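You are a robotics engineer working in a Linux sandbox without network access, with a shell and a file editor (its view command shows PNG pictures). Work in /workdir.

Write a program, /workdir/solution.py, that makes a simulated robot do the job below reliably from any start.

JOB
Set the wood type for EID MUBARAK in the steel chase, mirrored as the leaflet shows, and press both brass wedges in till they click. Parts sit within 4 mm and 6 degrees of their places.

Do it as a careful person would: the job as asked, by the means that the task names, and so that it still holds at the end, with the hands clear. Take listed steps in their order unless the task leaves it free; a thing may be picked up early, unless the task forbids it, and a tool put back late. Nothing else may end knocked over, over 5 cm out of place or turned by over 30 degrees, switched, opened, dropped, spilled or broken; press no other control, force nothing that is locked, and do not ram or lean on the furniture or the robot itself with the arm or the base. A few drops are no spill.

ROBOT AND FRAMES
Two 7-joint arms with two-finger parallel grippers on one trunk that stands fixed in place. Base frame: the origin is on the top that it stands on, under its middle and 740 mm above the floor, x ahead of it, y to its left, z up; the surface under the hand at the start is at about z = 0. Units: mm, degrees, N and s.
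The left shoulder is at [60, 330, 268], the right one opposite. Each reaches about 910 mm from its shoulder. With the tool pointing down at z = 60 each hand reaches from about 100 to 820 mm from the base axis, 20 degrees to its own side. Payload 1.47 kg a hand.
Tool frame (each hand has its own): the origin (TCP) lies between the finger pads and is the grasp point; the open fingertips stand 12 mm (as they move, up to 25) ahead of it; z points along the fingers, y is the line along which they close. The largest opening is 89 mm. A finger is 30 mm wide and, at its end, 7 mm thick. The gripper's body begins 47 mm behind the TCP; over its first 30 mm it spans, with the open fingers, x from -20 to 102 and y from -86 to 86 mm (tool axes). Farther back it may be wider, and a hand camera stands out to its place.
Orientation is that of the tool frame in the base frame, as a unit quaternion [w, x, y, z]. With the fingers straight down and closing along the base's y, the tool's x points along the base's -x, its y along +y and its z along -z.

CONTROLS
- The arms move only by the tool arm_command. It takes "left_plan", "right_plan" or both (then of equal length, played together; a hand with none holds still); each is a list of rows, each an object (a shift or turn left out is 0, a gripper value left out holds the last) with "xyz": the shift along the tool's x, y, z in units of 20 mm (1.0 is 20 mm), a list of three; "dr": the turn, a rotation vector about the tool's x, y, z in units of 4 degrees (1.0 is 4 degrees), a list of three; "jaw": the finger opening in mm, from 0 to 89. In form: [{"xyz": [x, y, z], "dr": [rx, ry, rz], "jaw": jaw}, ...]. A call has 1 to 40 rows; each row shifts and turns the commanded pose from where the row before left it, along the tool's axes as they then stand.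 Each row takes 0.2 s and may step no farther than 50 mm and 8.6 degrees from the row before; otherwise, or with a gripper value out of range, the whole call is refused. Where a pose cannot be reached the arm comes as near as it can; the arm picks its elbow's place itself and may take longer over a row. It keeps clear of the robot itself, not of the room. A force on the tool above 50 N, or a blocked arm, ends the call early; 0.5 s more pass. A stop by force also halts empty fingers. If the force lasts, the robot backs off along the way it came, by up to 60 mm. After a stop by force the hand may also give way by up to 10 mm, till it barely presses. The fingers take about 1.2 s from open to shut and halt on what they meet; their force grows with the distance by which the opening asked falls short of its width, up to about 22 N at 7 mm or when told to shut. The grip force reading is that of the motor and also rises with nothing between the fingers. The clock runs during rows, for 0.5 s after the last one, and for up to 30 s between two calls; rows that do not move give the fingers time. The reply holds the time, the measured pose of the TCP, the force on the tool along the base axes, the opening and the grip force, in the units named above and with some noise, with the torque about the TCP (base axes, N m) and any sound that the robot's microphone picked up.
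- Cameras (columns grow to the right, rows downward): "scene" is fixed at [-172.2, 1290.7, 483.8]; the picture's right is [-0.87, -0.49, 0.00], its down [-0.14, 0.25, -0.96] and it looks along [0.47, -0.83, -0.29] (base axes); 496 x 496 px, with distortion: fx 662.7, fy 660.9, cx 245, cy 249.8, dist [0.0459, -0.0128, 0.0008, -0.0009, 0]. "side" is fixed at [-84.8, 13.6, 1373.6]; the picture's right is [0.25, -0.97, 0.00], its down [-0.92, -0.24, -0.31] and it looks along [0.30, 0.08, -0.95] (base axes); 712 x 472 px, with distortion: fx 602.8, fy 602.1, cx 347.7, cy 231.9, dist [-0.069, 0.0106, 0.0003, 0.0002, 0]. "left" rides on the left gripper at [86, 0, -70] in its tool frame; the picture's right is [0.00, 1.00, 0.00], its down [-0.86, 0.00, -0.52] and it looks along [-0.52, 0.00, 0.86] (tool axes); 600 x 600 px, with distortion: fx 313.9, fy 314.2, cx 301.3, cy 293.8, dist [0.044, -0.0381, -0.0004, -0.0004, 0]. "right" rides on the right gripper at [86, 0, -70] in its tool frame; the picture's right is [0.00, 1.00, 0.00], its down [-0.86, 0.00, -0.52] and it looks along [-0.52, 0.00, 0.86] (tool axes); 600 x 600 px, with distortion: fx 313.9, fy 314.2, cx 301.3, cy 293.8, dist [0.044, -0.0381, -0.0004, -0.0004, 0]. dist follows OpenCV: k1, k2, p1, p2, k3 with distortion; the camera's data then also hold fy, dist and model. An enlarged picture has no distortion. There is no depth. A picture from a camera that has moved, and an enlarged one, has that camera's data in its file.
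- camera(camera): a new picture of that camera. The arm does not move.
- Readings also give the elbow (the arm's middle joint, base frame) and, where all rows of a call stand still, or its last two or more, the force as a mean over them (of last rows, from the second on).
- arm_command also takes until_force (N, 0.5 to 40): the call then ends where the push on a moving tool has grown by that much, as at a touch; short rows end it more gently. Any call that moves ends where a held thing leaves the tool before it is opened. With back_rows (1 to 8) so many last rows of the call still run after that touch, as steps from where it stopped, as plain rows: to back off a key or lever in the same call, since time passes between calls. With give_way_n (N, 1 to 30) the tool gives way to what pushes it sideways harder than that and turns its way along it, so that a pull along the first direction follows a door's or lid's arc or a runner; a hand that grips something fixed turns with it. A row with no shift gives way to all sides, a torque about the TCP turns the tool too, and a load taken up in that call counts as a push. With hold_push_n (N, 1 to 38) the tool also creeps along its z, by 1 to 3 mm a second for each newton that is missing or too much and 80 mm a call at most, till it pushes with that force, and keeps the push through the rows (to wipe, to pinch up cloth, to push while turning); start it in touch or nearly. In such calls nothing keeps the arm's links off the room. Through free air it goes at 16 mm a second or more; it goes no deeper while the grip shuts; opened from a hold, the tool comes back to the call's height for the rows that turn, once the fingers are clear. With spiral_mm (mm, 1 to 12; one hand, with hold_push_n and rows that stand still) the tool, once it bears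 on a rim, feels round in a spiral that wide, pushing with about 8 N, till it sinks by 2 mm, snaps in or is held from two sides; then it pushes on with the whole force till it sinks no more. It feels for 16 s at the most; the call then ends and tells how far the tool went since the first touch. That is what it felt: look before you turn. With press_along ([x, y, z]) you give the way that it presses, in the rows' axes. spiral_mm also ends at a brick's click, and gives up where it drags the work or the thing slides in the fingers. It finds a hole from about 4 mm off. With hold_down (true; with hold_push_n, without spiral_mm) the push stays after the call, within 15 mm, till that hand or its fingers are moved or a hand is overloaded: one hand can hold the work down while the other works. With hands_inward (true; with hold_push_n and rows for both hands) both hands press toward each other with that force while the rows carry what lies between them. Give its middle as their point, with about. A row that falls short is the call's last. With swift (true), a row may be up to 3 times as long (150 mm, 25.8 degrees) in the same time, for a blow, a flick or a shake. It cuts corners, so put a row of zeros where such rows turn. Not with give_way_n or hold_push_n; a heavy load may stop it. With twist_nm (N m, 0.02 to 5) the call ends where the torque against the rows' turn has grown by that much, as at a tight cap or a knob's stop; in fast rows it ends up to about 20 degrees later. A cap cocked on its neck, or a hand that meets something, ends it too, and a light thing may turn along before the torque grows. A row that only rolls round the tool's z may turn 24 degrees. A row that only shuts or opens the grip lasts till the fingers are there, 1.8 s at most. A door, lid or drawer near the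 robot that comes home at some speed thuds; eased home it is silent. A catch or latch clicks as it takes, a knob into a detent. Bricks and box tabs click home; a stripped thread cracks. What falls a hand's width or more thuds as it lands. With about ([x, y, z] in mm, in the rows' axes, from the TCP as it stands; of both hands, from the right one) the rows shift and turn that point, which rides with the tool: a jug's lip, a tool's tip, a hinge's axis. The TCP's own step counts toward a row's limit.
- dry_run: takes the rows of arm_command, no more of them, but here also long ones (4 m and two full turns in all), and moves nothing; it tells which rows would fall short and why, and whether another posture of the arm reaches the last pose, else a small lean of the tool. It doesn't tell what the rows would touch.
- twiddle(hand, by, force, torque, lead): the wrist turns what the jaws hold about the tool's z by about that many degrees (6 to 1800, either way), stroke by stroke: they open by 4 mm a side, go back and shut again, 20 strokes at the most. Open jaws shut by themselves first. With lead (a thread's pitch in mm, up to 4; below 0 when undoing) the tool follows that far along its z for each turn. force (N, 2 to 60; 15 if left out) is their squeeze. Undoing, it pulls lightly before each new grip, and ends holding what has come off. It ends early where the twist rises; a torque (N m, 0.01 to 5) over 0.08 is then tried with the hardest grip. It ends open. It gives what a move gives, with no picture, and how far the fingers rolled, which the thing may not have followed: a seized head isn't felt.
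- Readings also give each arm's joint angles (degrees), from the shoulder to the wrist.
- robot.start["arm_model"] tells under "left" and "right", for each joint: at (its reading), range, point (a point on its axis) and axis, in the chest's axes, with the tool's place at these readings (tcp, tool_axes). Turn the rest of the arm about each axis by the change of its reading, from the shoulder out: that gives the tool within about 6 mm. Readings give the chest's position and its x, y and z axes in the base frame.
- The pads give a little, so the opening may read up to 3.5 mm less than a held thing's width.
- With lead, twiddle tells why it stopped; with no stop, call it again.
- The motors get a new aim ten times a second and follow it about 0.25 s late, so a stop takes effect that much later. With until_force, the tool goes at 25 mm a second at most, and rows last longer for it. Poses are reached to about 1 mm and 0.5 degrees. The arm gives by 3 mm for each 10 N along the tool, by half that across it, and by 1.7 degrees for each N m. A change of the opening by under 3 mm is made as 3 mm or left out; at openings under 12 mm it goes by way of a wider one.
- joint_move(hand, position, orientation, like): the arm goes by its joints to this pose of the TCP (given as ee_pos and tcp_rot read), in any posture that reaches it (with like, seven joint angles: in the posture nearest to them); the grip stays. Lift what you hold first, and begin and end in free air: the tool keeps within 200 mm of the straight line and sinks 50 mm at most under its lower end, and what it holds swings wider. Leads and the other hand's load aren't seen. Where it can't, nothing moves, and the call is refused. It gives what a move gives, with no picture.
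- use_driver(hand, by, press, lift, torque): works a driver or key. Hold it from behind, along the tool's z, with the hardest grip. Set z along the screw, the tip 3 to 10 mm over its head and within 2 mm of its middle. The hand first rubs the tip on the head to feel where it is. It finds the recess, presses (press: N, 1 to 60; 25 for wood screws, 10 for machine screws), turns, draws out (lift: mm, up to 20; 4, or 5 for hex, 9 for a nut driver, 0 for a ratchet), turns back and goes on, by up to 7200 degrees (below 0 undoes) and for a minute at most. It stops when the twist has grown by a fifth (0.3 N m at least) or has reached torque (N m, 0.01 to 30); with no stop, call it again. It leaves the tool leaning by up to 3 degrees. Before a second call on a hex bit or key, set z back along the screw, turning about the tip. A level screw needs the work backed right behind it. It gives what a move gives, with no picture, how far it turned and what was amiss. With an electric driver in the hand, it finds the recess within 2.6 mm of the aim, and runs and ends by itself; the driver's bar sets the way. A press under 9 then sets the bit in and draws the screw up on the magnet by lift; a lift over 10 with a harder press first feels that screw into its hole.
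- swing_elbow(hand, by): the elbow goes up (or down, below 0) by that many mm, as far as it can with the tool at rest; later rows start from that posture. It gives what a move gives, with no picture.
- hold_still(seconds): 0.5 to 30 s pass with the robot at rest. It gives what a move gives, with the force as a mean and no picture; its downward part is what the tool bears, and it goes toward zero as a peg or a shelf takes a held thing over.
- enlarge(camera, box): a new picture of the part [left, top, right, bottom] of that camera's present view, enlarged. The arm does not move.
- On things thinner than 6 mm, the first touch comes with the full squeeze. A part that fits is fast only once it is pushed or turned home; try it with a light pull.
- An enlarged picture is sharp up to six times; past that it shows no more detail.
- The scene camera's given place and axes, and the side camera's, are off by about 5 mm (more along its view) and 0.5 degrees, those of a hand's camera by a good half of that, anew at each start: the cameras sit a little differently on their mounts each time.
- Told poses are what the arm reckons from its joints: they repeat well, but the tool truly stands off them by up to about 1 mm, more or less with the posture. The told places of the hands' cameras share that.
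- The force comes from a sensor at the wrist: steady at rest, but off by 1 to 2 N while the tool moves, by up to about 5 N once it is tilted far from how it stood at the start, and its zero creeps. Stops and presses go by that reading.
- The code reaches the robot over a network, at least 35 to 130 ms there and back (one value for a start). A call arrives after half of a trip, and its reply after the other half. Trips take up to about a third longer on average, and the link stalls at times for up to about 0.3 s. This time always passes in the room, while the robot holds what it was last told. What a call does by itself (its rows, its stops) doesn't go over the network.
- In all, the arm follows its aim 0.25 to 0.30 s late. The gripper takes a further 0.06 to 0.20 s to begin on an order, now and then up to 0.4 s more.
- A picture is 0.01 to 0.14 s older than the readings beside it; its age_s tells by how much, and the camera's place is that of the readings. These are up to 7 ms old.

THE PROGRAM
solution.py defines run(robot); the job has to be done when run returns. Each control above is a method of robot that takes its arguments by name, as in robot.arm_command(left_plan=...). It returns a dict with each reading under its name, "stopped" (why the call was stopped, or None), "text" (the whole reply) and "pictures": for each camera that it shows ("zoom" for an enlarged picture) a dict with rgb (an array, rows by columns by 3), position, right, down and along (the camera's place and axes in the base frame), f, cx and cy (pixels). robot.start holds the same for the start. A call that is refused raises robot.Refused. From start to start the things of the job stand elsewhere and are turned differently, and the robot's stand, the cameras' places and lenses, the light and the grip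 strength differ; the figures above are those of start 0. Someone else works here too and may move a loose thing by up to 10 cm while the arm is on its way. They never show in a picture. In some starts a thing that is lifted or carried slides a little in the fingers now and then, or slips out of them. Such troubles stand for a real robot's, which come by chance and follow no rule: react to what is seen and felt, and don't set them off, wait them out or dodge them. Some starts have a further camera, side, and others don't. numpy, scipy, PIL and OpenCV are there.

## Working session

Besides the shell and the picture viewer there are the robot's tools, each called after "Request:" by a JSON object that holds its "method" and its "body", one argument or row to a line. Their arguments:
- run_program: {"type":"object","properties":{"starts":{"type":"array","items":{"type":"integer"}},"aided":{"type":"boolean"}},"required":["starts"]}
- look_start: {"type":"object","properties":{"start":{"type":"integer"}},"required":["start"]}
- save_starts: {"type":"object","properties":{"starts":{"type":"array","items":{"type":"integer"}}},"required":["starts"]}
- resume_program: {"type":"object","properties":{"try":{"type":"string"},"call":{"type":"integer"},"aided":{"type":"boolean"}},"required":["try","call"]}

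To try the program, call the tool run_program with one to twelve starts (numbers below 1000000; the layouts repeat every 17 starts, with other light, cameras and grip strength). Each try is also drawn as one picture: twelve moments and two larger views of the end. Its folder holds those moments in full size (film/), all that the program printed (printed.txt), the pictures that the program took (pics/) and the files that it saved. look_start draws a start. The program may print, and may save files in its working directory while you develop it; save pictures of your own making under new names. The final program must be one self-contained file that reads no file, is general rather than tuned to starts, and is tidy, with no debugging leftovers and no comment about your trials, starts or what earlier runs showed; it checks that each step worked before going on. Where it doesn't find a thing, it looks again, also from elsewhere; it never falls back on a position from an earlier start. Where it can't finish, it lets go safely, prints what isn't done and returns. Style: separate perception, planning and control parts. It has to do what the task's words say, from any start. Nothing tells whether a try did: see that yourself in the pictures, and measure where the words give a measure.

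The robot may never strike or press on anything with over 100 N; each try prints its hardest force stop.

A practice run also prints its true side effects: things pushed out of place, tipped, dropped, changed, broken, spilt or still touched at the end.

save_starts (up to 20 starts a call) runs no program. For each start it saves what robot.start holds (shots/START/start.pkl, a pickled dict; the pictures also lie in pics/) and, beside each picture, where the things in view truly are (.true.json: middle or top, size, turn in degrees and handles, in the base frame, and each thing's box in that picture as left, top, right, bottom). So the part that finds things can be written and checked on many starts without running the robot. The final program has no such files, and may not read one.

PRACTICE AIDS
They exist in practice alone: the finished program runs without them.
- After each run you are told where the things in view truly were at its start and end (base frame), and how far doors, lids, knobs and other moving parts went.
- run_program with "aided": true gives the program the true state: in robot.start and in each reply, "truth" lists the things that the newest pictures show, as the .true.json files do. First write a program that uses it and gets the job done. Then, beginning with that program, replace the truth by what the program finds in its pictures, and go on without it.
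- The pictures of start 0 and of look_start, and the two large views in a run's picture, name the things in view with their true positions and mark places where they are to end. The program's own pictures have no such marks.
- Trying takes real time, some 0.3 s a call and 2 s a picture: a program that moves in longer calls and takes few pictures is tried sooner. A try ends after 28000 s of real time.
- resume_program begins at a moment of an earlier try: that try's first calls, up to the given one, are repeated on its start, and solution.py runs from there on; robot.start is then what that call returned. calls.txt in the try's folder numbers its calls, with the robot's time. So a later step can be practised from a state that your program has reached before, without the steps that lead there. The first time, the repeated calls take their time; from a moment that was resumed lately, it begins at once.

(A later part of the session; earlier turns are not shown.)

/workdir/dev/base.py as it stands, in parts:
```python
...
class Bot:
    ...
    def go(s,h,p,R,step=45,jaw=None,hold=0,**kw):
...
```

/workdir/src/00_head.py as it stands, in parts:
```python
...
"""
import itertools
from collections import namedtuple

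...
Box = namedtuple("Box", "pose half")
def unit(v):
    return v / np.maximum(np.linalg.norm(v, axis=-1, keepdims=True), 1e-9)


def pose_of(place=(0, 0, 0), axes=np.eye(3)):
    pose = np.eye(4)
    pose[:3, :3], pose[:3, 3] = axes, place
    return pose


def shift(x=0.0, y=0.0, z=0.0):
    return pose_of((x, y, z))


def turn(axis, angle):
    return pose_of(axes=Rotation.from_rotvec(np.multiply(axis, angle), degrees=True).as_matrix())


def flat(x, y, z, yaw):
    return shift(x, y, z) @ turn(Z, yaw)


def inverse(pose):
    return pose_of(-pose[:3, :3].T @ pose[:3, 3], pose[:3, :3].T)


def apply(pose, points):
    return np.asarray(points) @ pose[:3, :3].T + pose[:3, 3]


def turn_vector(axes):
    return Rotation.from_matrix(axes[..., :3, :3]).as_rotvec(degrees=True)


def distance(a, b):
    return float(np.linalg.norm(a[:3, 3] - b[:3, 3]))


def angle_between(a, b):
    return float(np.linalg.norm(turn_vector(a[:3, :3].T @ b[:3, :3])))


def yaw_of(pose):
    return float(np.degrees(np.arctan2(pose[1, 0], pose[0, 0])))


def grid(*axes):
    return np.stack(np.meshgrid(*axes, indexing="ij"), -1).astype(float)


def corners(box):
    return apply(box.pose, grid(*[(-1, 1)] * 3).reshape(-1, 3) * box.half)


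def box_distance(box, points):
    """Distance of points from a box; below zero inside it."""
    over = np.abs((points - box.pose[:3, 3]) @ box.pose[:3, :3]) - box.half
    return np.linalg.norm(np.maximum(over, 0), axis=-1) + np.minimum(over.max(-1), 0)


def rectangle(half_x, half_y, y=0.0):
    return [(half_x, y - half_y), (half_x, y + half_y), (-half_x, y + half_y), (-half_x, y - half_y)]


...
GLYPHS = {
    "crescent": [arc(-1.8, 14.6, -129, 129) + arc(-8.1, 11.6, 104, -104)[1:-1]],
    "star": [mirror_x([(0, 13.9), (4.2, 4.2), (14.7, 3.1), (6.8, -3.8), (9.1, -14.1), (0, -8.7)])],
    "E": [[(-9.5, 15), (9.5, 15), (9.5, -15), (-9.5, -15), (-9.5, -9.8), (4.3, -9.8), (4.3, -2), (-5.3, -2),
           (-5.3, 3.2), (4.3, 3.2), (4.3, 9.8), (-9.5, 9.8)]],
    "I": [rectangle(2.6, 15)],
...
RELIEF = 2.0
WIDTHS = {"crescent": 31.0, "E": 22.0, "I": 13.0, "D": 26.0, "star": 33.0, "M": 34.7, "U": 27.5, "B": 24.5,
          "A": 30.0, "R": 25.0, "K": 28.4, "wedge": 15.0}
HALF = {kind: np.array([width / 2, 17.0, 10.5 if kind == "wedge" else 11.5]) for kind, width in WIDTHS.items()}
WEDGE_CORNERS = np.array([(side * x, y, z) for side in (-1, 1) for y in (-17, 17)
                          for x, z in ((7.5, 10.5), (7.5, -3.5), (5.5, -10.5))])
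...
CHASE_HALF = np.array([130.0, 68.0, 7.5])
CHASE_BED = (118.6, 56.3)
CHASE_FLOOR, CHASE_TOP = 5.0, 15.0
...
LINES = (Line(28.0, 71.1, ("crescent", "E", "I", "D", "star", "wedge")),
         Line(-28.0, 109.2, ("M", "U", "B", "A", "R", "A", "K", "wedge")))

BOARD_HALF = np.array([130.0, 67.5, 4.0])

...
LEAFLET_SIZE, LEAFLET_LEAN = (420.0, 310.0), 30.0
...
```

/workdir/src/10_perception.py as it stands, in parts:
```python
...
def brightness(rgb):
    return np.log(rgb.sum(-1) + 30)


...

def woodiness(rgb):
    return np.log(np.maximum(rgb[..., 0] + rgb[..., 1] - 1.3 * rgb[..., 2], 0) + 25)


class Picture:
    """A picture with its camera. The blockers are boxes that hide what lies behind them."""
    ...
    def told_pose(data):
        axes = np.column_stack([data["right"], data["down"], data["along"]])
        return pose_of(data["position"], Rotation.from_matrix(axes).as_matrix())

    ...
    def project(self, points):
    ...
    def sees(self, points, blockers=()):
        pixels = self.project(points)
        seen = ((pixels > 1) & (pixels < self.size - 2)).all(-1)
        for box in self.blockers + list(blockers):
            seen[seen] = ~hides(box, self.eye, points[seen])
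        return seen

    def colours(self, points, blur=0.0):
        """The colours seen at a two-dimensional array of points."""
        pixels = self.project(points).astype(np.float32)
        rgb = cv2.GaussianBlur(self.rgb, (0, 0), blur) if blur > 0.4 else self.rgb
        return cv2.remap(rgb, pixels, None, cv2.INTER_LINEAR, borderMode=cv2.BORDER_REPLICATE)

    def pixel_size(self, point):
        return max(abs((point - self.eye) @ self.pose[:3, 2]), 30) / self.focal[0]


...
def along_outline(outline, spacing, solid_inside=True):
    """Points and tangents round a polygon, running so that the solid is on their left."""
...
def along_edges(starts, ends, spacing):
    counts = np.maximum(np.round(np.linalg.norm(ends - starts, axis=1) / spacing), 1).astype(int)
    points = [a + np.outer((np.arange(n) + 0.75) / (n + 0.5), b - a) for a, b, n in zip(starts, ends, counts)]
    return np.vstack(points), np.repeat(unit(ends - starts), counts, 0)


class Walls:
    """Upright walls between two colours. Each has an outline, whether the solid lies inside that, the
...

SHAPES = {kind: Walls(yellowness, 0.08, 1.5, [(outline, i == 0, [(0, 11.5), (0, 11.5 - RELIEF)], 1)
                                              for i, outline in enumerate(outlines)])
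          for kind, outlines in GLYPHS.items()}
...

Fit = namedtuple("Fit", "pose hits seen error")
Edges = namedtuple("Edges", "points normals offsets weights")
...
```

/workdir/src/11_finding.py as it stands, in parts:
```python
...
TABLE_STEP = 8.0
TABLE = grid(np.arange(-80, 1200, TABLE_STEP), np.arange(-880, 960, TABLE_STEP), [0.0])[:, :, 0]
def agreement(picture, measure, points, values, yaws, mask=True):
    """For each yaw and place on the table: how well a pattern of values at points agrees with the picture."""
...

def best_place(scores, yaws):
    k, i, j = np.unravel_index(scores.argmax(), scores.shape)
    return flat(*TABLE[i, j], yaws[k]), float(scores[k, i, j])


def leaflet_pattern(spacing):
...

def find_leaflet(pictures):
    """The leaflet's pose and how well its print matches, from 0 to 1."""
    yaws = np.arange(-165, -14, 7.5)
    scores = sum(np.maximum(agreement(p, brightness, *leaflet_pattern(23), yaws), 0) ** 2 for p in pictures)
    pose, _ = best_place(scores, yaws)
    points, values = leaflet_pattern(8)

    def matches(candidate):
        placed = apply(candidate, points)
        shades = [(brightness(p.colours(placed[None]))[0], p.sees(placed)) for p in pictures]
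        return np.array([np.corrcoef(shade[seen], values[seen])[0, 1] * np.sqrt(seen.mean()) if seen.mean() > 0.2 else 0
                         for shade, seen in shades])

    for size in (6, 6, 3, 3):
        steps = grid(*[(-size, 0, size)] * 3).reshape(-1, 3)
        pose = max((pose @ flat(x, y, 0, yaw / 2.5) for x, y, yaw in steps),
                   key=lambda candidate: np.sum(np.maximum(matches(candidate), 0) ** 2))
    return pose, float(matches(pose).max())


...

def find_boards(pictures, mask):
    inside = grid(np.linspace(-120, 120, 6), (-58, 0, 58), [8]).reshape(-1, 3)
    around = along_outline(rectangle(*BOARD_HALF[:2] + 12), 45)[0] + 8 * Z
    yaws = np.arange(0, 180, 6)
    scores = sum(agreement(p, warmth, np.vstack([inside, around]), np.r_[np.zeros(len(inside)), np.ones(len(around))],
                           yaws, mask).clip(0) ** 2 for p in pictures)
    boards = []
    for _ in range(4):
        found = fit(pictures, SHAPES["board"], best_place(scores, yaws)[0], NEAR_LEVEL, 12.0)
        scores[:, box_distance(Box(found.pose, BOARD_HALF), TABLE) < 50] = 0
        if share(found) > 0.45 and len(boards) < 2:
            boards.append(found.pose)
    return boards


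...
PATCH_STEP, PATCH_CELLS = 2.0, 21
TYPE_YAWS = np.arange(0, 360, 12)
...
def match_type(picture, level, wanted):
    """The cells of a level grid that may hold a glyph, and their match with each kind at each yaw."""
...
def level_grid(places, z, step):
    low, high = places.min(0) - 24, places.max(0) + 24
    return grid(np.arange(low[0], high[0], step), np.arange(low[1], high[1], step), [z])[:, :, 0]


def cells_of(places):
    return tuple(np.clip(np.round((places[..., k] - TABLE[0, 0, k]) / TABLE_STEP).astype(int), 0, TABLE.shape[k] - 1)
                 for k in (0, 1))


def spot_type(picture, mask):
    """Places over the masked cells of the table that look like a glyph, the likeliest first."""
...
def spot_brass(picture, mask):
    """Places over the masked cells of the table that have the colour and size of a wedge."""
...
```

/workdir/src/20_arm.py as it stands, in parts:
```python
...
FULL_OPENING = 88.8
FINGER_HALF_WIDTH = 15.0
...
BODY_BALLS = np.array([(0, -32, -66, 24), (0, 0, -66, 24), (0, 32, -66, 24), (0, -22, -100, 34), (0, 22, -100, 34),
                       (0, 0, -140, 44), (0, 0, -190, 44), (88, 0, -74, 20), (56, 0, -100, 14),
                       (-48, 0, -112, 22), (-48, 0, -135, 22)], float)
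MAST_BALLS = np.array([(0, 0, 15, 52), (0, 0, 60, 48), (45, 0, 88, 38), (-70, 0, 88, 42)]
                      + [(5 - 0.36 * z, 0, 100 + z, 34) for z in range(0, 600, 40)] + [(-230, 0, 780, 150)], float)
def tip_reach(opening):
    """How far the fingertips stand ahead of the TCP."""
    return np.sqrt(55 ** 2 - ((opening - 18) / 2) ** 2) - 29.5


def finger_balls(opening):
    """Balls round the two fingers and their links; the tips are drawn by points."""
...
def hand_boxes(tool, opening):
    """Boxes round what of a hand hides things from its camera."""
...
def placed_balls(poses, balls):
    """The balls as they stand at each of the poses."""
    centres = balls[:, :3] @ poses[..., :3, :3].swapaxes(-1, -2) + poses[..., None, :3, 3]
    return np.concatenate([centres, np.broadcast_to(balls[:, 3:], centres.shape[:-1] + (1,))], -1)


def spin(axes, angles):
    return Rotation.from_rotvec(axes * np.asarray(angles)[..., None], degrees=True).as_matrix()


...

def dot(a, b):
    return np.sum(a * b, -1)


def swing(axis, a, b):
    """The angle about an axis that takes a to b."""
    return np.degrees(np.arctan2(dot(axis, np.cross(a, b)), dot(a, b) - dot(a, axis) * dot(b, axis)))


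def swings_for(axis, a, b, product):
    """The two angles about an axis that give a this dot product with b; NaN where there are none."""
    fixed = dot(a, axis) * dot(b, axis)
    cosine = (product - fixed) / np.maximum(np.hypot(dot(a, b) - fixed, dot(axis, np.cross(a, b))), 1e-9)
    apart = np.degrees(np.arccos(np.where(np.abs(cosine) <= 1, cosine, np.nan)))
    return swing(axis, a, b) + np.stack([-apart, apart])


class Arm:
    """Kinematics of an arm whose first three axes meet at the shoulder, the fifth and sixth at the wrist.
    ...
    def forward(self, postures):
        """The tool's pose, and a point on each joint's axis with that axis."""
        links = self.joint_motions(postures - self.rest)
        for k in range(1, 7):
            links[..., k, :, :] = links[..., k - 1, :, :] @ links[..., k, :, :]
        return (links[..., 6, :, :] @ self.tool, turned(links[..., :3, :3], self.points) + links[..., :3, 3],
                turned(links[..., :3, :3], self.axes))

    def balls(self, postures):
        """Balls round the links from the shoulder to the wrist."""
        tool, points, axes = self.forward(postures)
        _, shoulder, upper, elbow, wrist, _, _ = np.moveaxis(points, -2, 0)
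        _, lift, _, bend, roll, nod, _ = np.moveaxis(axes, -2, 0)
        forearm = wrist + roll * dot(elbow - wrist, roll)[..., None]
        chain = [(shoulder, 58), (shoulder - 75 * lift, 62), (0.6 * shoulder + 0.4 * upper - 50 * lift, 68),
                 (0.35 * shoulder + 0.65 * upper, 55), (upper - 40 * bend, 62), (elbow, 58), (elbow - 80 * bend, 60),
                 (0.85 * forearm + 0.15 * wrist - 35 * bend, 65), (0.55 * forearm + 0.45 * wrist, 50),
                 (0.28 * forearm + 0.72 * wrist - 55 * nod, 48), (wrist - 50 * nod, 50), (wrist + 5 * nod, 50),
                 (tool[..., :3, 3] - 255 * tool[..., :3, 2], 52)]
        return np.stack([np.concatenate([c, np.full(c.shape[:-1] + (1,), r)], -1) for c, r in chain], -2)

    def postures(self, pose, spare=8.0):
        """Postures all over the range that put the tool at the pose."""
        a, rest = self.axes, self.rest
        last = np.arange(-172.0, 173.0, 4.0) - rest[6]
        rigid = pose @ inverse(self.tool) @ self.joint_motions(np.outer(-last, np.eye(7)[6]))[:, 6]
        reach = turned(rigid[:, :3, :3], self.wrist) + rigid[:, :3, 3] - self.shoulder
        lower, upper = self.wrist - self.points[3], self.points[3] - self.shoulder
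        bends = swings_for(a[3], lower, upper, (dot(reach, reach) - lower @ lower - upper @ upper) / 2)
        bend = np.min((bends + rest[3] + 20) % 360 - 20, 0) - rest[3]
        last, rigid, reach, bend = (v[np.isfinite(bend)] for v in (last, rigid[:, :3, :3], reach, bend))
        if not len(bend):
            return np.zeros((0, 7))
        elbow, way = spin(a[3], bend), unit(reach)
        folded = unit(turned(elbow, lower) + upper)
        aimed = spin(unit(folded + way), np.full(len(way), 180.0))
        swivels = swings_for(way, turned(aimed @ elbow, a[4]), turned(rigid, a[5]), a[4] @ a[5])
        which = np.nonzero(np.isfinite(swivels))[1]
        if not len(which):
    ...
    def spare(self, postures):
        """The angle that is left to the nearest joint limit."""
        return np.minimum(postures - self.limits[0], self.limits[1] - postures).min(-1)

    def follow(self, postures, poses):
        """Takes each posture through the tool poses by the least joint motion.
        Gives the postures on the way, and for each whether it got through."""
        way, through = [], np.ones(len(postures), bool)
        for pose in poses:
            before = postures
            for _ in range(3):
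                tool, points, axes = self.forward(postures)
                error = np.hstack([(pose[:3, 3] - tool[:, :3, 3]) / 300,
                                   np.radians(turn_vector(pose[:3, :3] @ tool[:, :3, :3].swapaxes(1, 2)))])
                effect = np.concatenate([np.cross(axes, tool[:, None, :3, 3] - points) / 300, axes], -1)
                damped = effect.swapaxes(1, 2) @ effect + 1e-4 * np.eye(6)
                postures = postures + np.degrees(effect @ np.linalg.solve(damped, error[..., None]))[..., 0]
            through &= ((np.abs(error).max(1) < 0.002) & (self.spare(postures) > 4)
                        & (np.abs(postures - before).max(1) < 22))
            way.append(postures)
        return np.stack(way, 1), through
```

View /workdir/pics/a.png

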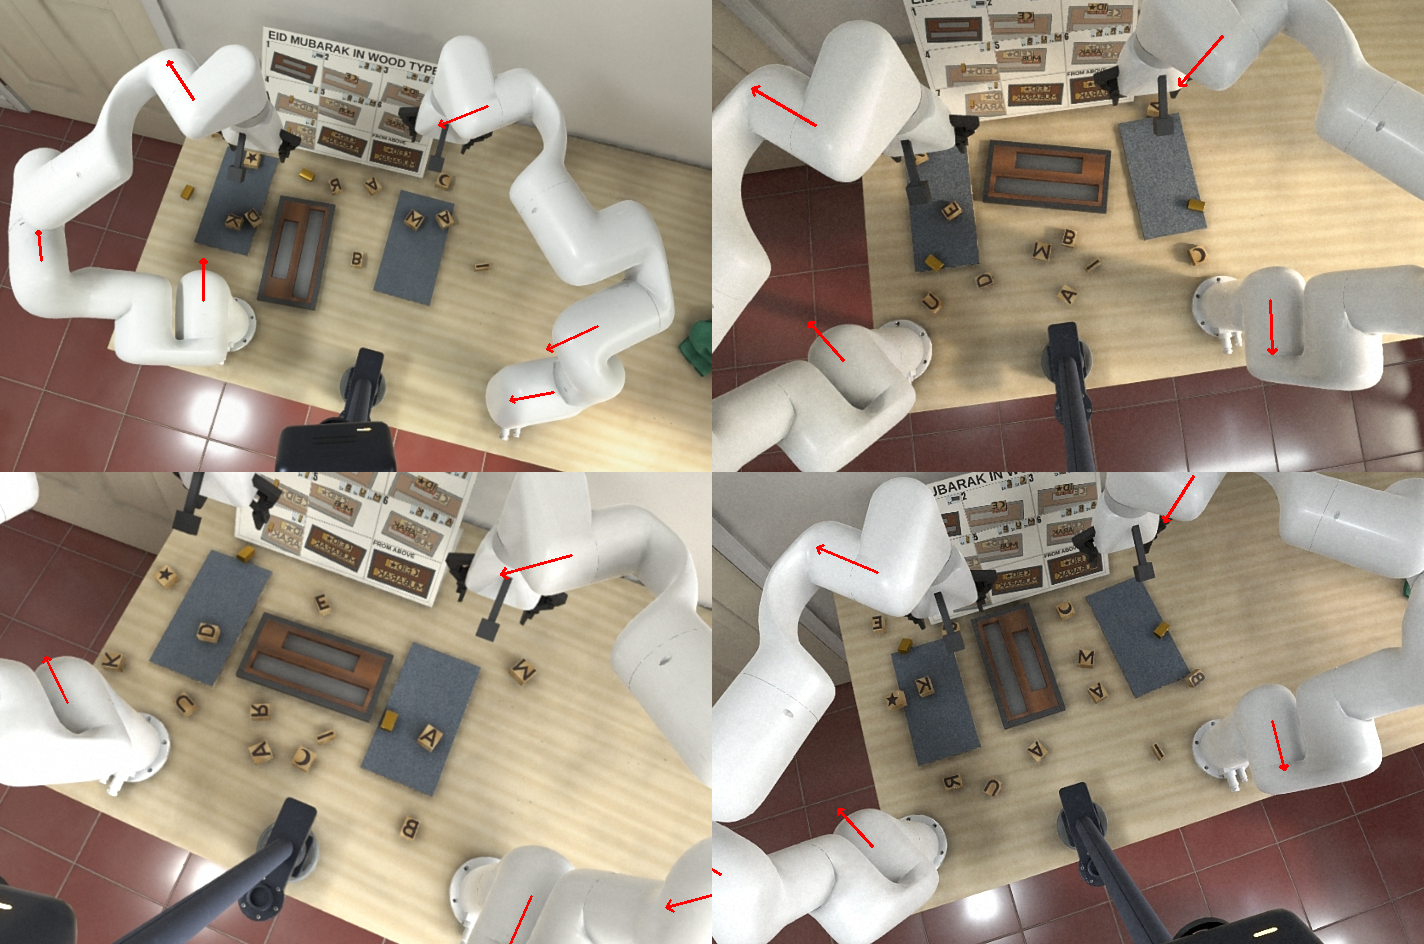

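```bash
cd /workdir; python3 - <<'E'
s=open('src/20_arm.py').read()
s=s.replace("        _, lift, _, bend, roll, nod, _ = np.moveaxis(axes, -2, 0)\n","        _, lift, _, bend, roll, nod, _ = np.moveaxis(axes, -2, 0) * np.sign(self.axes[0, 2])\n")
s=s.replace("(shoulder - 75 * lift, 62), (0.6 * shoulder + 0.4 * upper - 50 * lift, 68)","(shoulder + 75 * lift, 62), (0.6 * shoulder + 0.4 * upper + 50 * lift, 68)")
s=s.replace("""        bends = swings_for(a[3], lower, upper, (dot(reach, reach) - lower @ lower - upper @ upper) / 2)
        bend = np.min((bends + rest[3] + 20) % 360 - 20, 0) - rest[3]
""","""        bend = swings_for(a[3], lower, upper, (dot(reach, reach) - lower @ lower - upper @ upper) / 2)[1]
""")
s=s.replace('''    def follow(self, postures, poses):''','''    def discomfort(self, postures):
        """A cost, counted in seconds, for postures that are near a limit, stretched, twisted or low."""
        near_limit = np.maximum(32 - np.minimum(postures - self.limits[0], self.limits[1] - postures), 0) / 12
        elbow_height = self.forward(postures)[1][..., 3, 2]
        return (np.sum(near_limit ** 2, -1) + (np.maximum(60 - postures[..., 3], 0) / 12) ** 2
                + (postures[..., 2] / 70) ** 2 + (postures[..., 4] / 90) ** 2
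                + (np.maximum(380 - elbow_height, 0) / 90) ** 2)

    def follow(self, postures, poses):''')
open('src/20_arm.py','w').write(s)
s=open('src/00_head.py').read()
s=s.replace("import itertools\n","import copy\nimport heapq\nimport itertools\n")
s=s.replace('''BOARD_HALF = np''','''Slot = namedtuple("Slot", "kind line pose")


def slots_of(line):
    """The places of a line's parts in the chase's frame, from its beginning on."""
    widths = np.array([WIDTHS[kind] for kind in line.kinds])
    gap = (2 * line.half_length - widths.sum()) / (len(widths) + 1)
    middles = line.half_length - np.cumsum(widths + gap) + widths / 2
    return [Slot(kind, line, shift(x, line.y, CHASE_FLOOR + HALF[kind][2])) for kind, x in zip(line.kinds, middles)]


SLOTS = [slot for line in LINES for slot in slots_of(line)]

BOARD_HALF = np''')
open('src/00_head.py','w').write(s)
E
cat > src/21_space.py <<'E'


# ---- Free space, and ways through it ----

JOINT_SPEED = 46.0
WALL_BEHIND_LEAFLET = 190.0


def between(start, end, step=25.0, long_way=False):
    """Poses from the start (left out) to the end, on a straight line."""
    twist = turn_vector(end @ start.T)
    half = np.radians(np.linalg.norm(twist)) / 2
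    yaw = 2 * np.degrees(np.arctan2(np.sin(half) * unit(twist)[2], np.cos(half)))
    lean = turn_vector(turn(Z, -yaw) @ end @ start.T)
    yaw -= 360 * np.sign(yaw) * long_way
    count = int(np.ceil(max(distance(start, end) / step, np.hypot(yaw, np.linalg.norm(lean)) / 8, 1e-3)))
    parts = np.arange(1, count + 1) / count
    poses = np.repeat(start[None], count, 0)
    poses[:, :3, :3] = spin(Z, parts * yaw) @ spin(lean, parts) @ start[:3, :3]
    poses[:, :3, 3] += np.outer(parts, end[:3, 3] - start[:3, 3])
    return poses


def ball_gaps(balls, others):
    apart = np.sqrt(np.maximum(np.sum(balls[..., :, None, :3] ** 2, -1) + np.sum(others[..., None, :, :3] ** 2, -1)
                               - 2 * balls[..., :3] @ others[..., :3].swapaxes(-1, -2), 0))
    return (apart - balls[..., :, None, 3] - others[..., None, :, 3]).min((-1, -2))


def backdrop(leaflet):
    """Boxes for the leaflet on its stand and for the wall behind it, each with the gap to keep."""
    width, height = LEAFLET_SIZE
    sheet = leaflet @ turn(X, -LEAFLET_LEAN) @ shift(0, 60, height / 2)
    wall = leaflet @ shift(0, WALL_BEHIND_LEAFLET + 1000, 0)
    return [(Box(sheet, np.array([width / 2, 60, height / 2])), 9.0), (Box(wall, np.array([4000, 1000, 4000])), 25.0)]


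class Space:
    """The room that one arm has. Its measures tell the slack in mm; below zero something is too near."""

    def __init__(self, arm, tall, low, balls, opening=FULL_OPENING, load=None):
        self.arm, self.tall, self.low, self.balls = arm, tall, low, balls
        self.hand = np.vstack([BODY_BALLS, finger_balls(opening)])
        self.load = None if load is None else np.pad(corners(load), ((0, 0), (0, 1)))

    def hand_slack(self, poses, loaded=False):
        hand = np.vstack([self.hand, self.load]) if loaded and self.load is not None else self.hand
        balls = placed_balls(poses, hand)
        centres, radii = balls[..., :3], balls[..., 3]
        bulky = np.minimum(radii, 4)
        slack = centres[..., 2] - radii - bulky - 2
        for box, gap in self.tall:
            slack = np.minimum(slack, box_distance(box, centres) - radii - gap)
        near = centres[..., 2] - radii < 60
        if near.any():
            points, margins, least = centres[near], radii[near] + bulky[near] + 1, slack[near]
            around = Box(shift(*(points.max(0) + points.min(0)) / 2), np.ptp(points, axis=0) / 2 + 60)
            for box in self.low:
                if box_distance(around, box.pose[:3, 3]) < np.linalg.norm(box.half):
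                    least = np.minimum(least, box_distance(box, points) - margins)
            slack[near] = least
        return np.minimum(slack.min(-1), ball_gaps(balls, np.vstack([self.balls, self.arm.column])) - 6)

    def arm_slack(self, postures):
        balls = self.arm.balls(postures)
        centres, radii = balls[..., :3], balls[..., 3]
        slack = centres[..., 2] - radii - 45
        for box, gap in self.tall:
            slack = np.minimum(slack, box_distance(box, centres) - radii - gap - 12)
        outer = np.concatenate([placed_balls(self.arm.forward(postures)[0], BODY_BALLS), balls[..., -4:, :]], -2)
        return np.min([slack.min(-1), ball_gaps(balls, self.balls) - 10, ball_gaps(outer, balls[..., :4, :]) + 5,
                       ball_gaps(balls[..., -6:, :], self.arm.column)], 0)

    def slack(self, postures):
        return np.minimum(self.arm_slack(postures), self.hand_slack(self.arm.forward(postures)[0], True))

    def stances(self, pose, onward=(), most=14):
        """Postures at a pose from which the arm can also go on through the onward poses, with those that
        it ends in and the costs."""
        postures = self.arm.postures(pose)
        costs = self.arm.discomfort(postures) if len(postures) else np.zeros(0)
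        if len(postures):
            costs[self.arm_slack(postures) < 0] = np.inf
        chosen = []
        while len(chosen) < most and costs.min(initial=np.inf) < 25:
            chosen.append(postures[costs.argmin()])
            costs[np.abs(postures - chosen[-1]).max(1) < 18] = np.inf
        if not chosen:
            return np.zeros((0, 7)), np.zeros((0, 7)), np.zeros(0)
        way, through = self.arm.follow(np.array(chosen), [pose, *onward])
        through &= self.arm_slack(way).min(1) > 0
        first, last = way[through, 0], way[through, -1]
        return first, last, (self.arm.discomfort(way[:, 0]) + self.arm.discomfort(way[:, -1]))[through] / 2

    def can_follow(self, posture, poses):
        way, through = self.arm.follow(posture[None], poses)
        return through[0] and self.arm_slack(way).min() > min(-5, self.arm_slack(posture) - 5)

    def level_route(self, posture, start, goal, onward):
        """Tool poses that lead to the goal without a change of posture, and leave the arm able to go on."""
        least = min(4, self.hand_slack(np.array([start, goal]), True).min() - 1)
        outward = unit(((start + goal)[:3, 3] / 2 - self.arm.shoulder) * (1, 1, 0))
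        routes = []
        for long_way in (False, True)[:1 + (angle_between(start, goal) > 70)]:
            for bulge in (0 * Z, 30 * Z, 60 * X, 70 * outward, -60 * X + 30 * Z, 130 * X, 150 * outward, 110 * Z):
                poses = between(start, goal, 34, long_way)
                poses[:, :3, 3] += np.outer(np.sin(np.pi * np.arange(1, len(poses) + 1) / len(poses)), bulge)
                if len(poses) * 14 < np.linalg.norm(bulge) or self.hand_slack(poses, True).min() < least:
                    continue
                way, through = self.arm.follow(posture[None], [*poses, *onward])
                if through[0] and self.arm_slack(way).min() > min(0, self.arm_slack(posture) - 2):
                    routes.append((0.2 * len(poses) + self.arm.discomfort(way[0, -1]), poses))
                    break
        return min(routes, key=lambda route: route[0], default=(np.inf, None))

    def joint_way_is_free(self, start, end, least):
        parts = np.linspace(0, 1, int(np.abs(end - start).max() / 4) + 3)
        postures = start + np.outer(parts, end - start)
        places = self.arm.forward(postures)[0][:, :3, 3]
        way = unit(places[-1] - places[0])
        astray = places - places[0] - np.outer(np.clip((places - places[0]) @ way, 0, (places[-1] - places[0]) @ way), way)
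        if np.linalg.norm(astray, axis=1).max() > 170 or places[:, 2].min() < min(places[[0, -1], 2]) - 35:
            return False
        from_ends = np.minimum(parts, 1 - parts) * np.abs(end - start).max()
        return bool(np.all(self.slack(postures) > least + np.minimum(0.5 * from_ends, 14)))

    def joint_route(self, start, goal, avoid=()):
        """Postures to pass by joint moves on the way to the goal, itself the last; None if none are found."""
        nodes = [start, goal]
        for posture, offset in itertools.product((start, goal), (90 * Z, 180 * Z, 120 * Z + 80 * X, 120 * Z - 80 * X)):
            pose = self.arm.forward(posture)[0]
            way, through = self.arm.follow(posture[None], between(pose, shift(*offset) @ pose, 40))
            nodes += list(way[through, -1])
        for part in (0, 0.25, 0.5, 0.75, 1):
            middle = start + part * (goal - start)
            tucked = np.array([middle[0], -25, 0, 120, 0, 85, middle[6]])
            nodes += [middle + share * (tucked - middle) for share in (0, 0.35, 1) if share or 0 < part < 1]
        chance = np.random.default_rng(len(avoid))
        nodes += list(start + chance.uniform(0, 1, (24, 1)) * (goal - start) + chance.normal(0, 25, (24, 7)))
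        nodes = np.array(nodes)
        slack = self.slack(nodes)
        least = min(slack[0] - 1, slack[1] - 1, 0)
        nodes = nodes[(np.arange(len(nodes)) < 2) | (slack > least + 8) & (self.arm.spare(nodes) > 8)]
        times = np.abs(nodes[:, None] - nodes).max(-1) / JOINT_SPEED + 1
        queue, reached = [(0.0, 0.0, [0])], set()
        while queue:
            _, spent, route = heapq.heappop(queue)
            last, ends = route[-1], nodes[route[-2:]]
            if last in reached or len(route) > 1 and (
                    any(np.abs(ends - refused).max() < 8 for refused in avoid) or not self.joint_way_is_free(*ends, least)):
                continue
            if last == 1:
                return nodes[route[1:]]
            reached.add(last)
            for k in set(range(len(nodes))) - reached:
                heapq.heappush(queue, (spent + times[last, k] + times[k, 1] * (k != 1), spent + times[last, k], route + [k]))
        return None
E
cat > src/22_steps.py <<'E'


# ---- Grasps, and the steps that bring a part to its place ----

SIDES = ("left", "right")
DOWNWARD = np.diag([-1.0, 1.0, -1.0, 1.0])
HOVER, LIFT, SIDE_GAP = 72.0, 44.0, 3.5
Grasp = namedtuple("Grasp", "pose width opening")
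Step = namedtuple("Step", "cost side grasp goal final posture key")


def lean_of(poses):
    return np.degrees(np.arccos(np.clip(-poses[..., 2, 2], -1, 1)))


def grasps_across(kind, axis, heading, flip):
    """Tool poses in a part's frame that close across one of its axes and come from one heading round that
    axis, with their costs. They differ in how deep and how far aside they hold it."""
    half = HALF[kind]
    closing, above = np.eye(3)[axis], np.eye(3)[1 if axis == 2 else 2]
    ahead = -apply(turn(closing, heading), above)
    across = closing * (-1 if flip else 1)
    axes = np.column_stack([np.cross(across, ahead), across, ahead])
    usual = 13 - half[2]
    depth, aside = grid(usual + np.array([0, 2, 4.5, 7]), np.arange(-12, 12.1, 1.0)).reshape(-1, 2).T
    tips = np.outer(aside, axes[:, 0]) - np.outer(depth, ahead)
    face = grid(*[np.arange(0.75 - h, h, 1.5) if k != axis else [0] for k, h in enumerate(half)]).reshape(-1, 3)
    face = face[face[:, 2] < half[2] - RELIEF * (kind != "wedge")]
    on_pad = (face - tips[:, None]) @ axes
    area = np.sum((np.abs(on_pad[..., 0]) < FINGER_HALF_WIDTH) & (on_pad[..., 2] < 0), 1) * 1.5 ** 2
    poses = np.repeat(pose_of(axes=axes)[None], len(tips), 0)
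    poses[:, :3, 3] = tips - tip_reach(2 * half[axis]) * ahead
    costs = 0.1 * np.abs(aside) + 0.4 * (depth - usual) + 100 / np.maximum(area, 1)
    return poses[area > 55], costs[area > 55]


def approach_of(tool):
    """The poses from the grasp back to where the hand hovers and looks."""
    return between(tool, tool @ shift(z=-HOVER))


def lift_of(tool, height=LIFT):
    return between(tool, shift(z=height) @ tool)


def entry_of(kind, goal):
    """Where a part goes down into its slot, before it is slid home."""
    return goal @ shift(x=-SIDE_GAP * (kind != "wedge"))


def level(pose, axis):
    """The orientation that a pose takes when one of its axes is turned upward by the shortest way."""
    up = pose[:3, :3] @ axis
    hinge = unit(np.cross(up, Z))
    return turn(hinge, swing(hinge, up, Z)) @ pose_of(axes=pose[:3, :3])


class Planner:
    """Chooses what the arms do, from what the scene holds and where the arms are."""

    def __init__(self, start, scene, postures):
        self.arms = {side: Arm(start, side) for side in SIDES}
        self.scene, self.postures = scene, postures

    def robot_balls(self, side, posture):
        arm = self.arms[side]
        hand = np.vstack([BODY_BALLS, [(0, y, z, 32) for y in (-50, 0, 50) for z in (-5, -45)]])
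        return np.vstack([arm.column, arm.balls(posture), placed_balls(arm.forward(posture)[0], hand)])

    def space(self, side, opening=FULL_OPENING, without=None, load=None, beside_parked=False):
        other = SIDES[1 - SIDES.index(side)]
        posture = self.parking(other)[0] if beside_parked else self.postures[other]
        return Space(self.arms[side], backdrop(self.scene.leaflet), self.scene.boxes(without),
                     np.vstack([MAST_BALLS, self.robot_balls(other, posture)]), opening, load)

    def parking(self, side):
        """Folded postures that face away from the work, the best first."""
        postures = np.array([(-heading, -25, 0, 125, 0, 80, np.clip(self.postures[side][6], -140, 140))
                             for heading in (80, 60, 100, 120, 135, 150, 40)], float)
        space = Space(self.arms[side], backdrop(self.scene.leaflet), [], MAST_BALLS)
        return postures[np.argsort(-np.minimum(space.slack(postures), 10), kind="stable")]

    def is_parked(self, side):
        return np.abs(self.postures[side] - self.parking(side)[0])[:6].max() < 15

    def effort(self, side, postures):
        """About how long it takes until this arm is in each of the postures."""
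        other = SIDES[1 - SIDES.index(side)]
        return np.abs(postures - self.postures[side]).max(-1) / JOINT_SPEED + 4 * (not self.is_parked(other))

    def look(self, poses, sides=SIDES, costs=None):
        """The side and posture that take a hand most easily to one of the poses, with the pose's index."""
        options = []
        for side in sides:
            space = self.space(side, beside_parked=True)
            for k in np.flatnonzero(space.hand_slack(np.array(poses)) > 12):
                postures, _, discomfort = space.stances(poses[k], most=6)
                totals = discomfort + self.effort(side, postures) + (0 if costs is None else costs[k])
                options += [(total, side, posture, k) for total, posture in zip(totals, postures)]
        return [option[1:] for option in sorted(options, key=lambda option: option[0])]

    def holds(self, part, axes, rest):
        """The ways to hold a part that suit both how it lies and how it is to rest, the cheapest first."""
        found = []
        for axis, heading in itertools.product(axes, range(0, 360, 15)):
            ahead = -apply(turn(np.eye(3)[axis], heading), np.eye(3)[1 if axis == 2 else 2])
            leans = [np.degrees(np.arccos(np.clip(-pose[2, :3] @ ahead, -1, 1))) for pose in (part.pose, rest)]
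            if max(leans) < 62 and min(leans) < 47:
                found += [((leans[0] / 22) ** 2 + (leans[1] / 22) ** 2, (axis, heading, flip)) for flip in (0, 1)]
        return sorted(found)

    def steps(self, part, goals, final, axes, refused):
        """Steps that take a part to one of the goals in one go. The goals share their way up."""
        found = []
        for lean_cost, hold in self.holds(part, axes, goals[0]):
            if lean_cost > min((step.cost for step in found), default=np.inf) - 4:
                break
            poses, costs = grasps_across(part.kind, *hold)
            width = 2 * HALF[part.kind][hold[0]]
            for side in SIDES:
                if len(poses) and (side, hold, final) not in refused:
                    found += self.steps_with(side, part, poses, costs + lean_cost, width, goals, final, hold)
        return sorted(found, key=lambda step: step.cost)

    def steps_with(self, side, part, poses, costs, width, goals, final, hold):
        if distance(part.pose, shift(*self.arms[side].shoulder)) > 900:
            return []
        wide, narrow, shut = (self.space(side, width + room, part, beside_parked=True) for room in (13, 7, 0))
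        slacks = [space.hand_slack(part.pose @ poses) for space in (wide, narrow)]
        roomy = slacks[0] > np.minimum(slacks[1] - 1, 2)
        slack = np.minimum(np.where(roomy, *slacks), shut.hand_slack(part.pose @ poses) + 1)
        costs = np.where(slack > 0, costs + 0.4 * np.maximum(3 - slack, 0) + 1.0 * ~roomy, np.inf)
        steps, picks = [], {}
        for rank, goal in enumerate(goals):
            if len(steps) >= 3 or not np.isfinite(costs.min()):
                break
            slack = np.minimum(shut.hand_slack(goal @ poses), narrow.hand_slack(goal @ poses))
            totals = np.where(slack > (0 if final else 1), costs + 0.8 * np.maximum(0.8 - slack, 0), np.inf)
            k = totals.argmin()
            if not np.isfinite(totals[k]):
                continue
            pick, put = part.pose @ poses[k], goal @ poses[k]
            if k not in picks:
                free = narrow.hand_slack(np.vstack([approach_of(pick), lift_of(pick)])).min() > 0
                picks[k] = narrow.stances(pick, approach_of(pick)) if free else ([], [], [])
            low, high, pick_costs = picks[k]
            if not len(low):
                break
            there, _, put_costs = narrow.stances(put, lift_of(put, LIFT + 20))
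            if len(there) and narrow.hand_slack(lift_of(put)).min() > 0:
                onward = (np.abs(low[:, None] - there).max(-1) / 30 + put_costs).min(1)
                total = totals[k] + pick_costs + self.effort(side, high) + onward + 0.05 * rank
                grasp = Grasp(poses[k], width, width + (13 if roomy[k] else 7))
                steps.append(Step(total.min(), side, grasp, goal, final, high[total.argmin()], (side, hold, final)))
        return steps

    def spots(self, part):
        """Free places on the table between the things, the handiest first."""
        places = TABLE[::2, ::2].reshape(-1, 3)
        places = places[self.scene.is_on_table(places)]
        room = np.min([box_distance(box, places) for box in self.scene.boxes(part) + [backdrop(self.scene.leaflet)[0][0]]]
                      + [np.linalg.norm(places, axis=1) - 110], 0)
        chase = self.scene.chase[:3, 3]
        awkward = [np.abs(np.linalg.norm((p - arm.shoulder)[..., :2], axis=-1) - 400).clip(100) / 100
                   for p in (places, chase) for arm in self.arms.values()]
        costs = (np.minimum(awkward[0] + awkward[2], awkward[1] + awkward[3]) * 2 - np.minimum(room, 80) / 20
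                 + np.linalg.norm(places - chase, axis=1) / 250 + np.linalg.norm(places - part.pose[:3, 3], axis=1) / 400)
        costs[room < np.linalg.norm(HALF[part.kind][:2]) + 10] = np.inf
        chosen = []
        while len(chosen) < 8 and costs.min(initial=np.inf) < np.inf:
            chosen.append(places[costs.argmin()])
            costs[np.linalg.norm(places - chosen[-1], axis=1) < 60] = np.inf
        return chosen

    def next_step(self, part, goal, refused=()):
        """The step that sets a part at its goal or else, where none does, one that puts it down better."""
        direct = self.steps(part, [goal], True, [1], refused)
        if direct and direct[0].cost < 30:
            return direct[0]
        upright = part.pose[2, 2] > -0.5
        ups = [Z] if upright else [X, -X, Y, -Y]
        for up in ups + [max((s * axis for axis in np.eye(3) for s in (1, -1)), key=lambda a: part.pose[2, :3] @ a)]:
            rest = level(part.pose, up)
            axes = [k for k in (1, 0, 2) if not up[k] and abs(part.pose[2, k]) < 0.6 and (k < 2 or part.kind == "wedge")]
            for spot in self.spots(part):
                goals = [shift(*spot[:2], np.abs(up) @ HALF[part.kind]) @ turn(Z, yaw) @ rest
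                         for yaw in (0, 40, -40, 80, -80, 120, -120, 160, -160)]
                for step in self.steps(part, goals, False, axes, refused)[:3]:
                    if up[2] < 1 or self.can_set(part, step.goal, goal):
                        return step
        return direct[0] if direct else None

    def can_set(self, part, pose, goal):
        real, part.pose = part.pose, pose
        steps = self.steps(part, [goal], True, [1], ())
        part.pose = real
        return bool(steps) and steps[0].cost < 28
E
```

```text
(no output)
```

```bash
cd /workdir; python3 - <<'E'
s=open('src/10_perception.py').read()
a=s.index('SHAPES = {kind: Walls(yellowness')
s=s[:a]+'''class Strokes:
    """Straight edges, with the solid on their left. Without a measure, any change of colour counts."""

    def __init__(self, measure, step, spacing, starts, ends):
        self.measure, self.step = measure, step
        self.points, self.tangents = along_edges(np.array(starts, float), np.array(ends, float), spacing)

    def edges(self, eye):
        return self.points, self.tangents, np.ones(len(self.points))


def face_rim(kind):
    """The edges of the wooden face that a block's glyph stands on."""
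    rim = np.array([(x, y, HALF[kind][2] - RELIEF) for x, y in rectangle(*HALF[kind][:2])])
    return Strokes(None, 0.05, 1.5, rim, np.roll(rim, -1, 0))


def finger_rims():
    """What a hand's camera sees of the edges of its wide open fingers, in the tool frame."""
    starts = np.array([(-15, 44.4, 8), (11, 44.4, 12.5), (14.5, 50.5, 12), (15, 51.4, -1)])
    ends = np.array([(-15, 44.4, -22), (-11, 44.4, 12.5), (14.5, 47, 12), (15, 51.4, 9)])
    return Strokes(brightness, 0.3, 1.0, np.vstack([starts, ends * (1, -1, 1)]), np.vstack([ends, starts * (1, -1, 1)]))


'''+s[a:]
a=s.index('Fit = namedtuple')
s=s[:a]+'''Fit = namedtuple("Fit", "pose hits seen error weakest")
Edges = namedtuple("Edges", "points normals offsets weights glare")
# How far a guess may be off along and about x, y and z.
LEVEL = (30, 30, 0.4, 0.1, 0.1, 30)
NEAR_LEVEL = (30, 30, 1.0, 0.3, 0.3, 30)
FREE = (30, 30, 8, 15, 15, 30)
GLARE_SPREAD = 0.3


def find_edges(picture, shape, pose, reach, blockers):
    """For the shape's edge points in view: how far across them the picture shows such an edge, how
    clearly, and how far a pixel's glare from its brighter side would shift it."""
    points, tangents, signs = shape.edges(apply(inverse(pose), picture.eye))
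    points, tangents = apply(pose, points), tangents @ pose[:3, :3].T
    seen = picture.sees(points, blockers)
    points, tangents, signs = points[seen], tangents[seen], signs[seen]
    normals = unit(np.cross(points - picture.eye, tangents))
    if not len(points):
        return Edges(points, normals, *np.zeros((3, 0)))
    pixel = picture.pixel_size(pose[:3, 3])
    step = max(reach / 8, 0.55 * pixel)
    count = int(np.ceil(reach / step)) + 4
    across = points[:, None] + normals[:, None] * (np.arange(-count, count + 1) * step)[:, None]
    rgb = sum(picture.colours(across + tangents[:, None] * side) for side in (-0.4, 0, 0.4)) / 3
    before, after = (rgb[:, :-6] + rgb[:, 1:-5]) / 2, (rgb[:, 5:-1] + rgb[:, 6:]) / 2
    if shape.measure:
        contrast = signs[:, None] * (shape.measure(after) - shape.measure(before)) / shape.step
    else:
        contrast = np.linalg.norm(np.log((after + 10) / (before + 10)), axis=-1) / 2 / shape.step
    slope = np.linalg.norm(rgb[:, 4:-2] - rgb[:, 2:-4] + (rgb[:, 5:-1] - rgb[:, 1:-5]) / 2, axis=-1)
    response = slope * np.clip(contrast, 0, 1)
    places = np.arange(3 - count, count - 2) * step
    best = (response * np.exp(-0.5 * (places / max(reach, 2 * step)) ** 2))[:, 1:-1].argmax(1) + 1
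    rows = np.arange(len(best))
    a, b, c = (response[rows, best + k] for k in (-1, 0, 1))
    offsets = places[best] + step * np.clip((a - c) / np.minimum(2 * (a - 2 * b + c), -1e-6), -1, 1)
    glare = pixel * np.tanh(2 * (brightness(before) - brightness(after))[rows, best])
    return Edges(points, normals, offsets, np.clip(2 * contrast[rows, best] - 0.5, 0, 1), glare)


def fit(pictures, shape, guess, spread, reach=3.0, blockers=(), axes=np.eye(3)):
    """Moves the shape from the guess onto its edges in the pictures. The spread tells how far the
    guess may be off along and about the axes."""
    pose, stiffness = guess, np.r_[spread, GLARE_SPREAD] ** -2.0
    finest = max(0.6, 1.5 * min(picture.pixel_size(guess[:3, 3]) for picture in pictures))
    for span in [reach] * 2 + list(np.geomspace(max(reach, finest), finest, 5)[1:]) + [finest]:
        found = [find_edges(picture, shape, pose, span, blockers) for picture in pictures]
        points, normals, offsets, weights, glare = map(np.concatenate, zip(*found))
        if weights.sum() < 8:
            return Fit(guess, 0.0, len(weights), finest, 0.0)
        rows = np.column_stack([normals @ axes, np.radians(np.cross(points - pose[:3, 3], normals) @ axes), glare])
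        so_far = np.r_[(pose[:3, 3] - guess[:3, 3]) @ axes, turn_vector(pose @ guess.T) @ axes, 0]
        change = np.zeros(7)
        for _ in range(3):
            trust = weights / (1 + ((offsets - rows @ change) / (0.35 * span)) ** 2) ** 2 / (0.6 * span) ** 2
            change = np.linalg.solve((rows.T * trust) @ rows + np.diag(stiffness),
                                     (rows.T * trust) @ offsets - so_far * stiffness)
        pose = pose_of(pose[:3, 3] + axes @ change[:3], turn(axes @ change[3:6], 1)[:3, :3] @ pose[:3, :3])
    left = np.abs(offsets - rows @ change)
    hits = weights * np.exp(-(left / (0.75 * finest)) ** 4)
    borne_out = np.linalg.solve(normals.T @ normals + np.eye(3), (normals.T * hits) @ normals + np.eye(3))
    return Fit(pose, float(hits.sum()), len(hits), float(np.mean(np.minimum(left + finest * (1 - weights), finest))),
               float(np.linalg.eigvals(borne_out).real.min()))


def share(found):
    """The part of a fitted shape's edges in view that the pictures bear out."""
    return found.hits / max(found.seen, 25)


def merit(found):
    return found.hits - 1.5 * (found.seen - found.hits) - 2 * found.error * found.seen
'''
open('src/10_perception.py','w').write(s)

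s=open('src/11_finding.py').read()
a=s.index('def find_leaflet'); b=s.index('def find_boards')
s=s[:a]+'''def refine_leaflet(pictures, pose):
    """The leaflet's pose near a guess, and how well its print then matches in each picture, up to 1."""
    points, values = leaflet_pattern(8)

    def matches(candidate):
        placed = apply(candidate, points)
        shades = [(brightness(picture.colours(placed[None]))[0], picture.sees(placed)) for picture in pictures]
        return np.array([np.corrcoef(shade[seen], values[seen])[0, 1] * np.sqrt(seen.mean())
                         if seen.mean() > 0.2 else 0 for shade, seen in shades]).clip(0)

    for size in (6, 6, 3, 3, 1.5):
        pose = max((pose @ flat(x, y, 0, yaw / 2.5) for x, y, yaw in grid(*[(0, -size, size)] * 3).reshape(-1, 3)),
                   key=lambda candidate: np.sum(matches(candidate) ** 2))
    return pose, matches(pose)


def find_leaflet(pictures):
    """The leaflet's pose, or None."""
    yaws = np.arange(-165, -14, 7.5)
    scores = sum(agreement(picture, brightness, *leaflet_pattern(23), yaws).clip(0) ** 2 for picture in pictures)
    for _ in range(3):
        guess = best_place(scores, yaws)
        pose, matches = refine_leaflet(pictures, guess)
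        if matches.max() > 0.5 and np.sum(matches ** 2) > 0.42:
            return pose
        scores[:, np.linalg.norm(TABLE - guess[:3, 3], axis=-1) < 40] = 0
    return None


def is_chase(found):
    return found.hits > 70 and share(found) > 0.55 and found.weakest > 0.35


def find_chase(picture, mask, blockers=()):
    """The chase's pose, or None."""
    points = grid((-126, -112, -90, -45, 0, 45, 90, 112, 126), (-63, -28, 0, 28, 63), [12]).reshape(-1, 3)
    in_slot = np.any([(points[:, 1] == line.y) & (np.abs(points[:, 0]) < line.half_length) for line in LINES], 0)
    in_bed = (np.abs(points[:, :2]) < CHASE_BED).all(1) & ~in_slot
    around = along_outline(rectangle(*CHASE_HALF[:2] + 14), 36)[0] + 12 * Z
    yaws = np.arange(0, 360, 6)
    scores = (agreement(picture, redness, points, in_bed * 1.0, yaws, mask).clip(0)
              * agreement(picture, woodiness, np.vstack([points, around]),
                          np.r_[np.zeros(len(points)), np.ones(len(around))], yaws, mask).clip(0))
    fits = []
    for _ in range(4):
        guess = best_place(scores, yaws)
        scores[:, np.linalg.norm(TABLE - guess[:3, 3], axis=-1) < 14] = 0
        fits += [fit([picture], SHAPES["chase"], guess @ turn(Z, yaw), NEAR_LEVEL, 12.0, blockers) for yaw in (0, 180)]
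    best = max(fits, key=lambda found: found.hits * found.weakest)
    turned_round = fit([picture], SHAPES["chase"], best.pose @ turn(Z, 180), NEAR_LEVEL, 3.0, blockers)
    return best.pose if is_chase(best) and best.hits > max(280, turned_round.hits + 15) else None


'''+s[b:]
s=s.replace("    return flat(*TABLE[i, j], yaws[k]), float(scores[k, i, j])","    return flat(*TABLE[i, j], yaws[k])").replace("best_place(scores, yaws)[0]","best_place(scores, yaws)")
s+='''

# ---- Telling what a thing is and how it lies ----

def body(kind, pose):
    return Box(pose, HALF[kind])


def lowest(kind, pose):
    return (apply(pose, WEDGE_CORNERS) if kind == "wedge" else corners(body(kind, pose)))[:, 2].min()


def level(pose, axis):
    """The orientation that a pose takes when one of its axes is turned upward by the shortest way."""
    up = pose[:3, :3] @ axis
    hinge = unit(np.cross(up, Z))
    return turn(hinge, swing(hinge, up, Z)) @ pose_of(axes=pose[:3, :3])


def upper_axis(pose):
    k = np.abs(pose[2, :3]).argmax()
    return np.eye(3)[k] * np.sign(pose[2, k])


def at_height(kind, pose, eye, floor):
    """The pose, moved along the line of sight until the part's lowest corner is at this height."""
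    ray = pose[:3, 3] - eye
    return shift(*ray * (floor - lowest(kind, pose)) / ray[2]) @ pose


def settle(pictures, kind, found, floors, blockers):
    """Of the ways in which a freely fitted part can rest, the one that the pictures bear out best."""
    eye, up = pictures[0].eye, upper_axis(found.pose)
    tilt = np.degrees(np.arccos(min(found.pose[2, :3] @ up, 1)))
    face = apply(found.pose, up * HALF[kind])
    lying = shift(*face) @ level(found.pose, up) @ shift(*-up * HALF[kind])
    options = []
    for floor in floors:
        ray = face - eye
        guess = shift(*ray * (floor - lowest(kind, lying)) / ray[2]) @ lying
        flat_fit = fit(pictures, SHAPES[kind], guess, LEVEL, 2.0, blockers)
        options.append((flat_fit.error, flat_fit))
        if tilt > 5:
            leaning = fit(pictures, SHAPES[kind], at_height(kind, found.pose, eye, floor), (30, 30, 1, 15, 15, 30), 1.5, blockers)
            options.append((1.15 * leaning.error + 0.015 + 0.01 * (floor > 0), leaning))
    return min(options, key=lambda option: option[0])[1]


def star_upright(picture, pose, blockers):
    """Of the five poses that look alike in a star's glyph, the one that fits its block."""
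    centre = shift(0, -1.6, 0)
    poses = [pose @ centre @ turn(Z, 72 * k) @ inverse(centre) for k in range(5)]
    rims = [find_edges(picture, face_rim("star"), candidate, 1.5, blockers) for candidate in poses]
    return poses[np.argmax([np.sum(rim.weights * np.exp(-(rim.offsets / 0.6) ** 2)) for rim in rims])]


def stands_alone(picture, pose):
    """Whether a bar has plain wood on both sides, as the glyph I has and no stem of another one."""
    shades = woodiness(picture.colours(apply(pose, grid((-5.3, 0, 5.3), np.arange(-13, 14, 2), [10])[:, :, 0])))
    return np.percentile(shades[[0, 2]] - np.median(shades[1]), 15, axis=1).max() > 0.25


def identify_type(picture, place, blockers):
    """The kind and the free fit of a glyph near a place, or None."""
    around = level_grid(place[None] + [[-16], [16]], 26.0, PATCH_STEP)
    places, matches = match_type(picture, around, np.linalg.norm(around - place, axis=-1) < 13)
    if not len(places):
        return None
    best, options = matches.max(0), []
    for _ in range(7):
        k, j = np.unravel_index(best.argmax(), best.shape)
        best[k, (j + np.arange(-2, 3)) % len(TYPE_YAWS)] = -1
        kind = list(GLYPHS)[k]
        if kind in ("star", "I"):
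            best[k] = -1
        guess = flat(*places[matches[:, k, j].argmax()] - 11.5 * Z, TYPE_YAWS[j])
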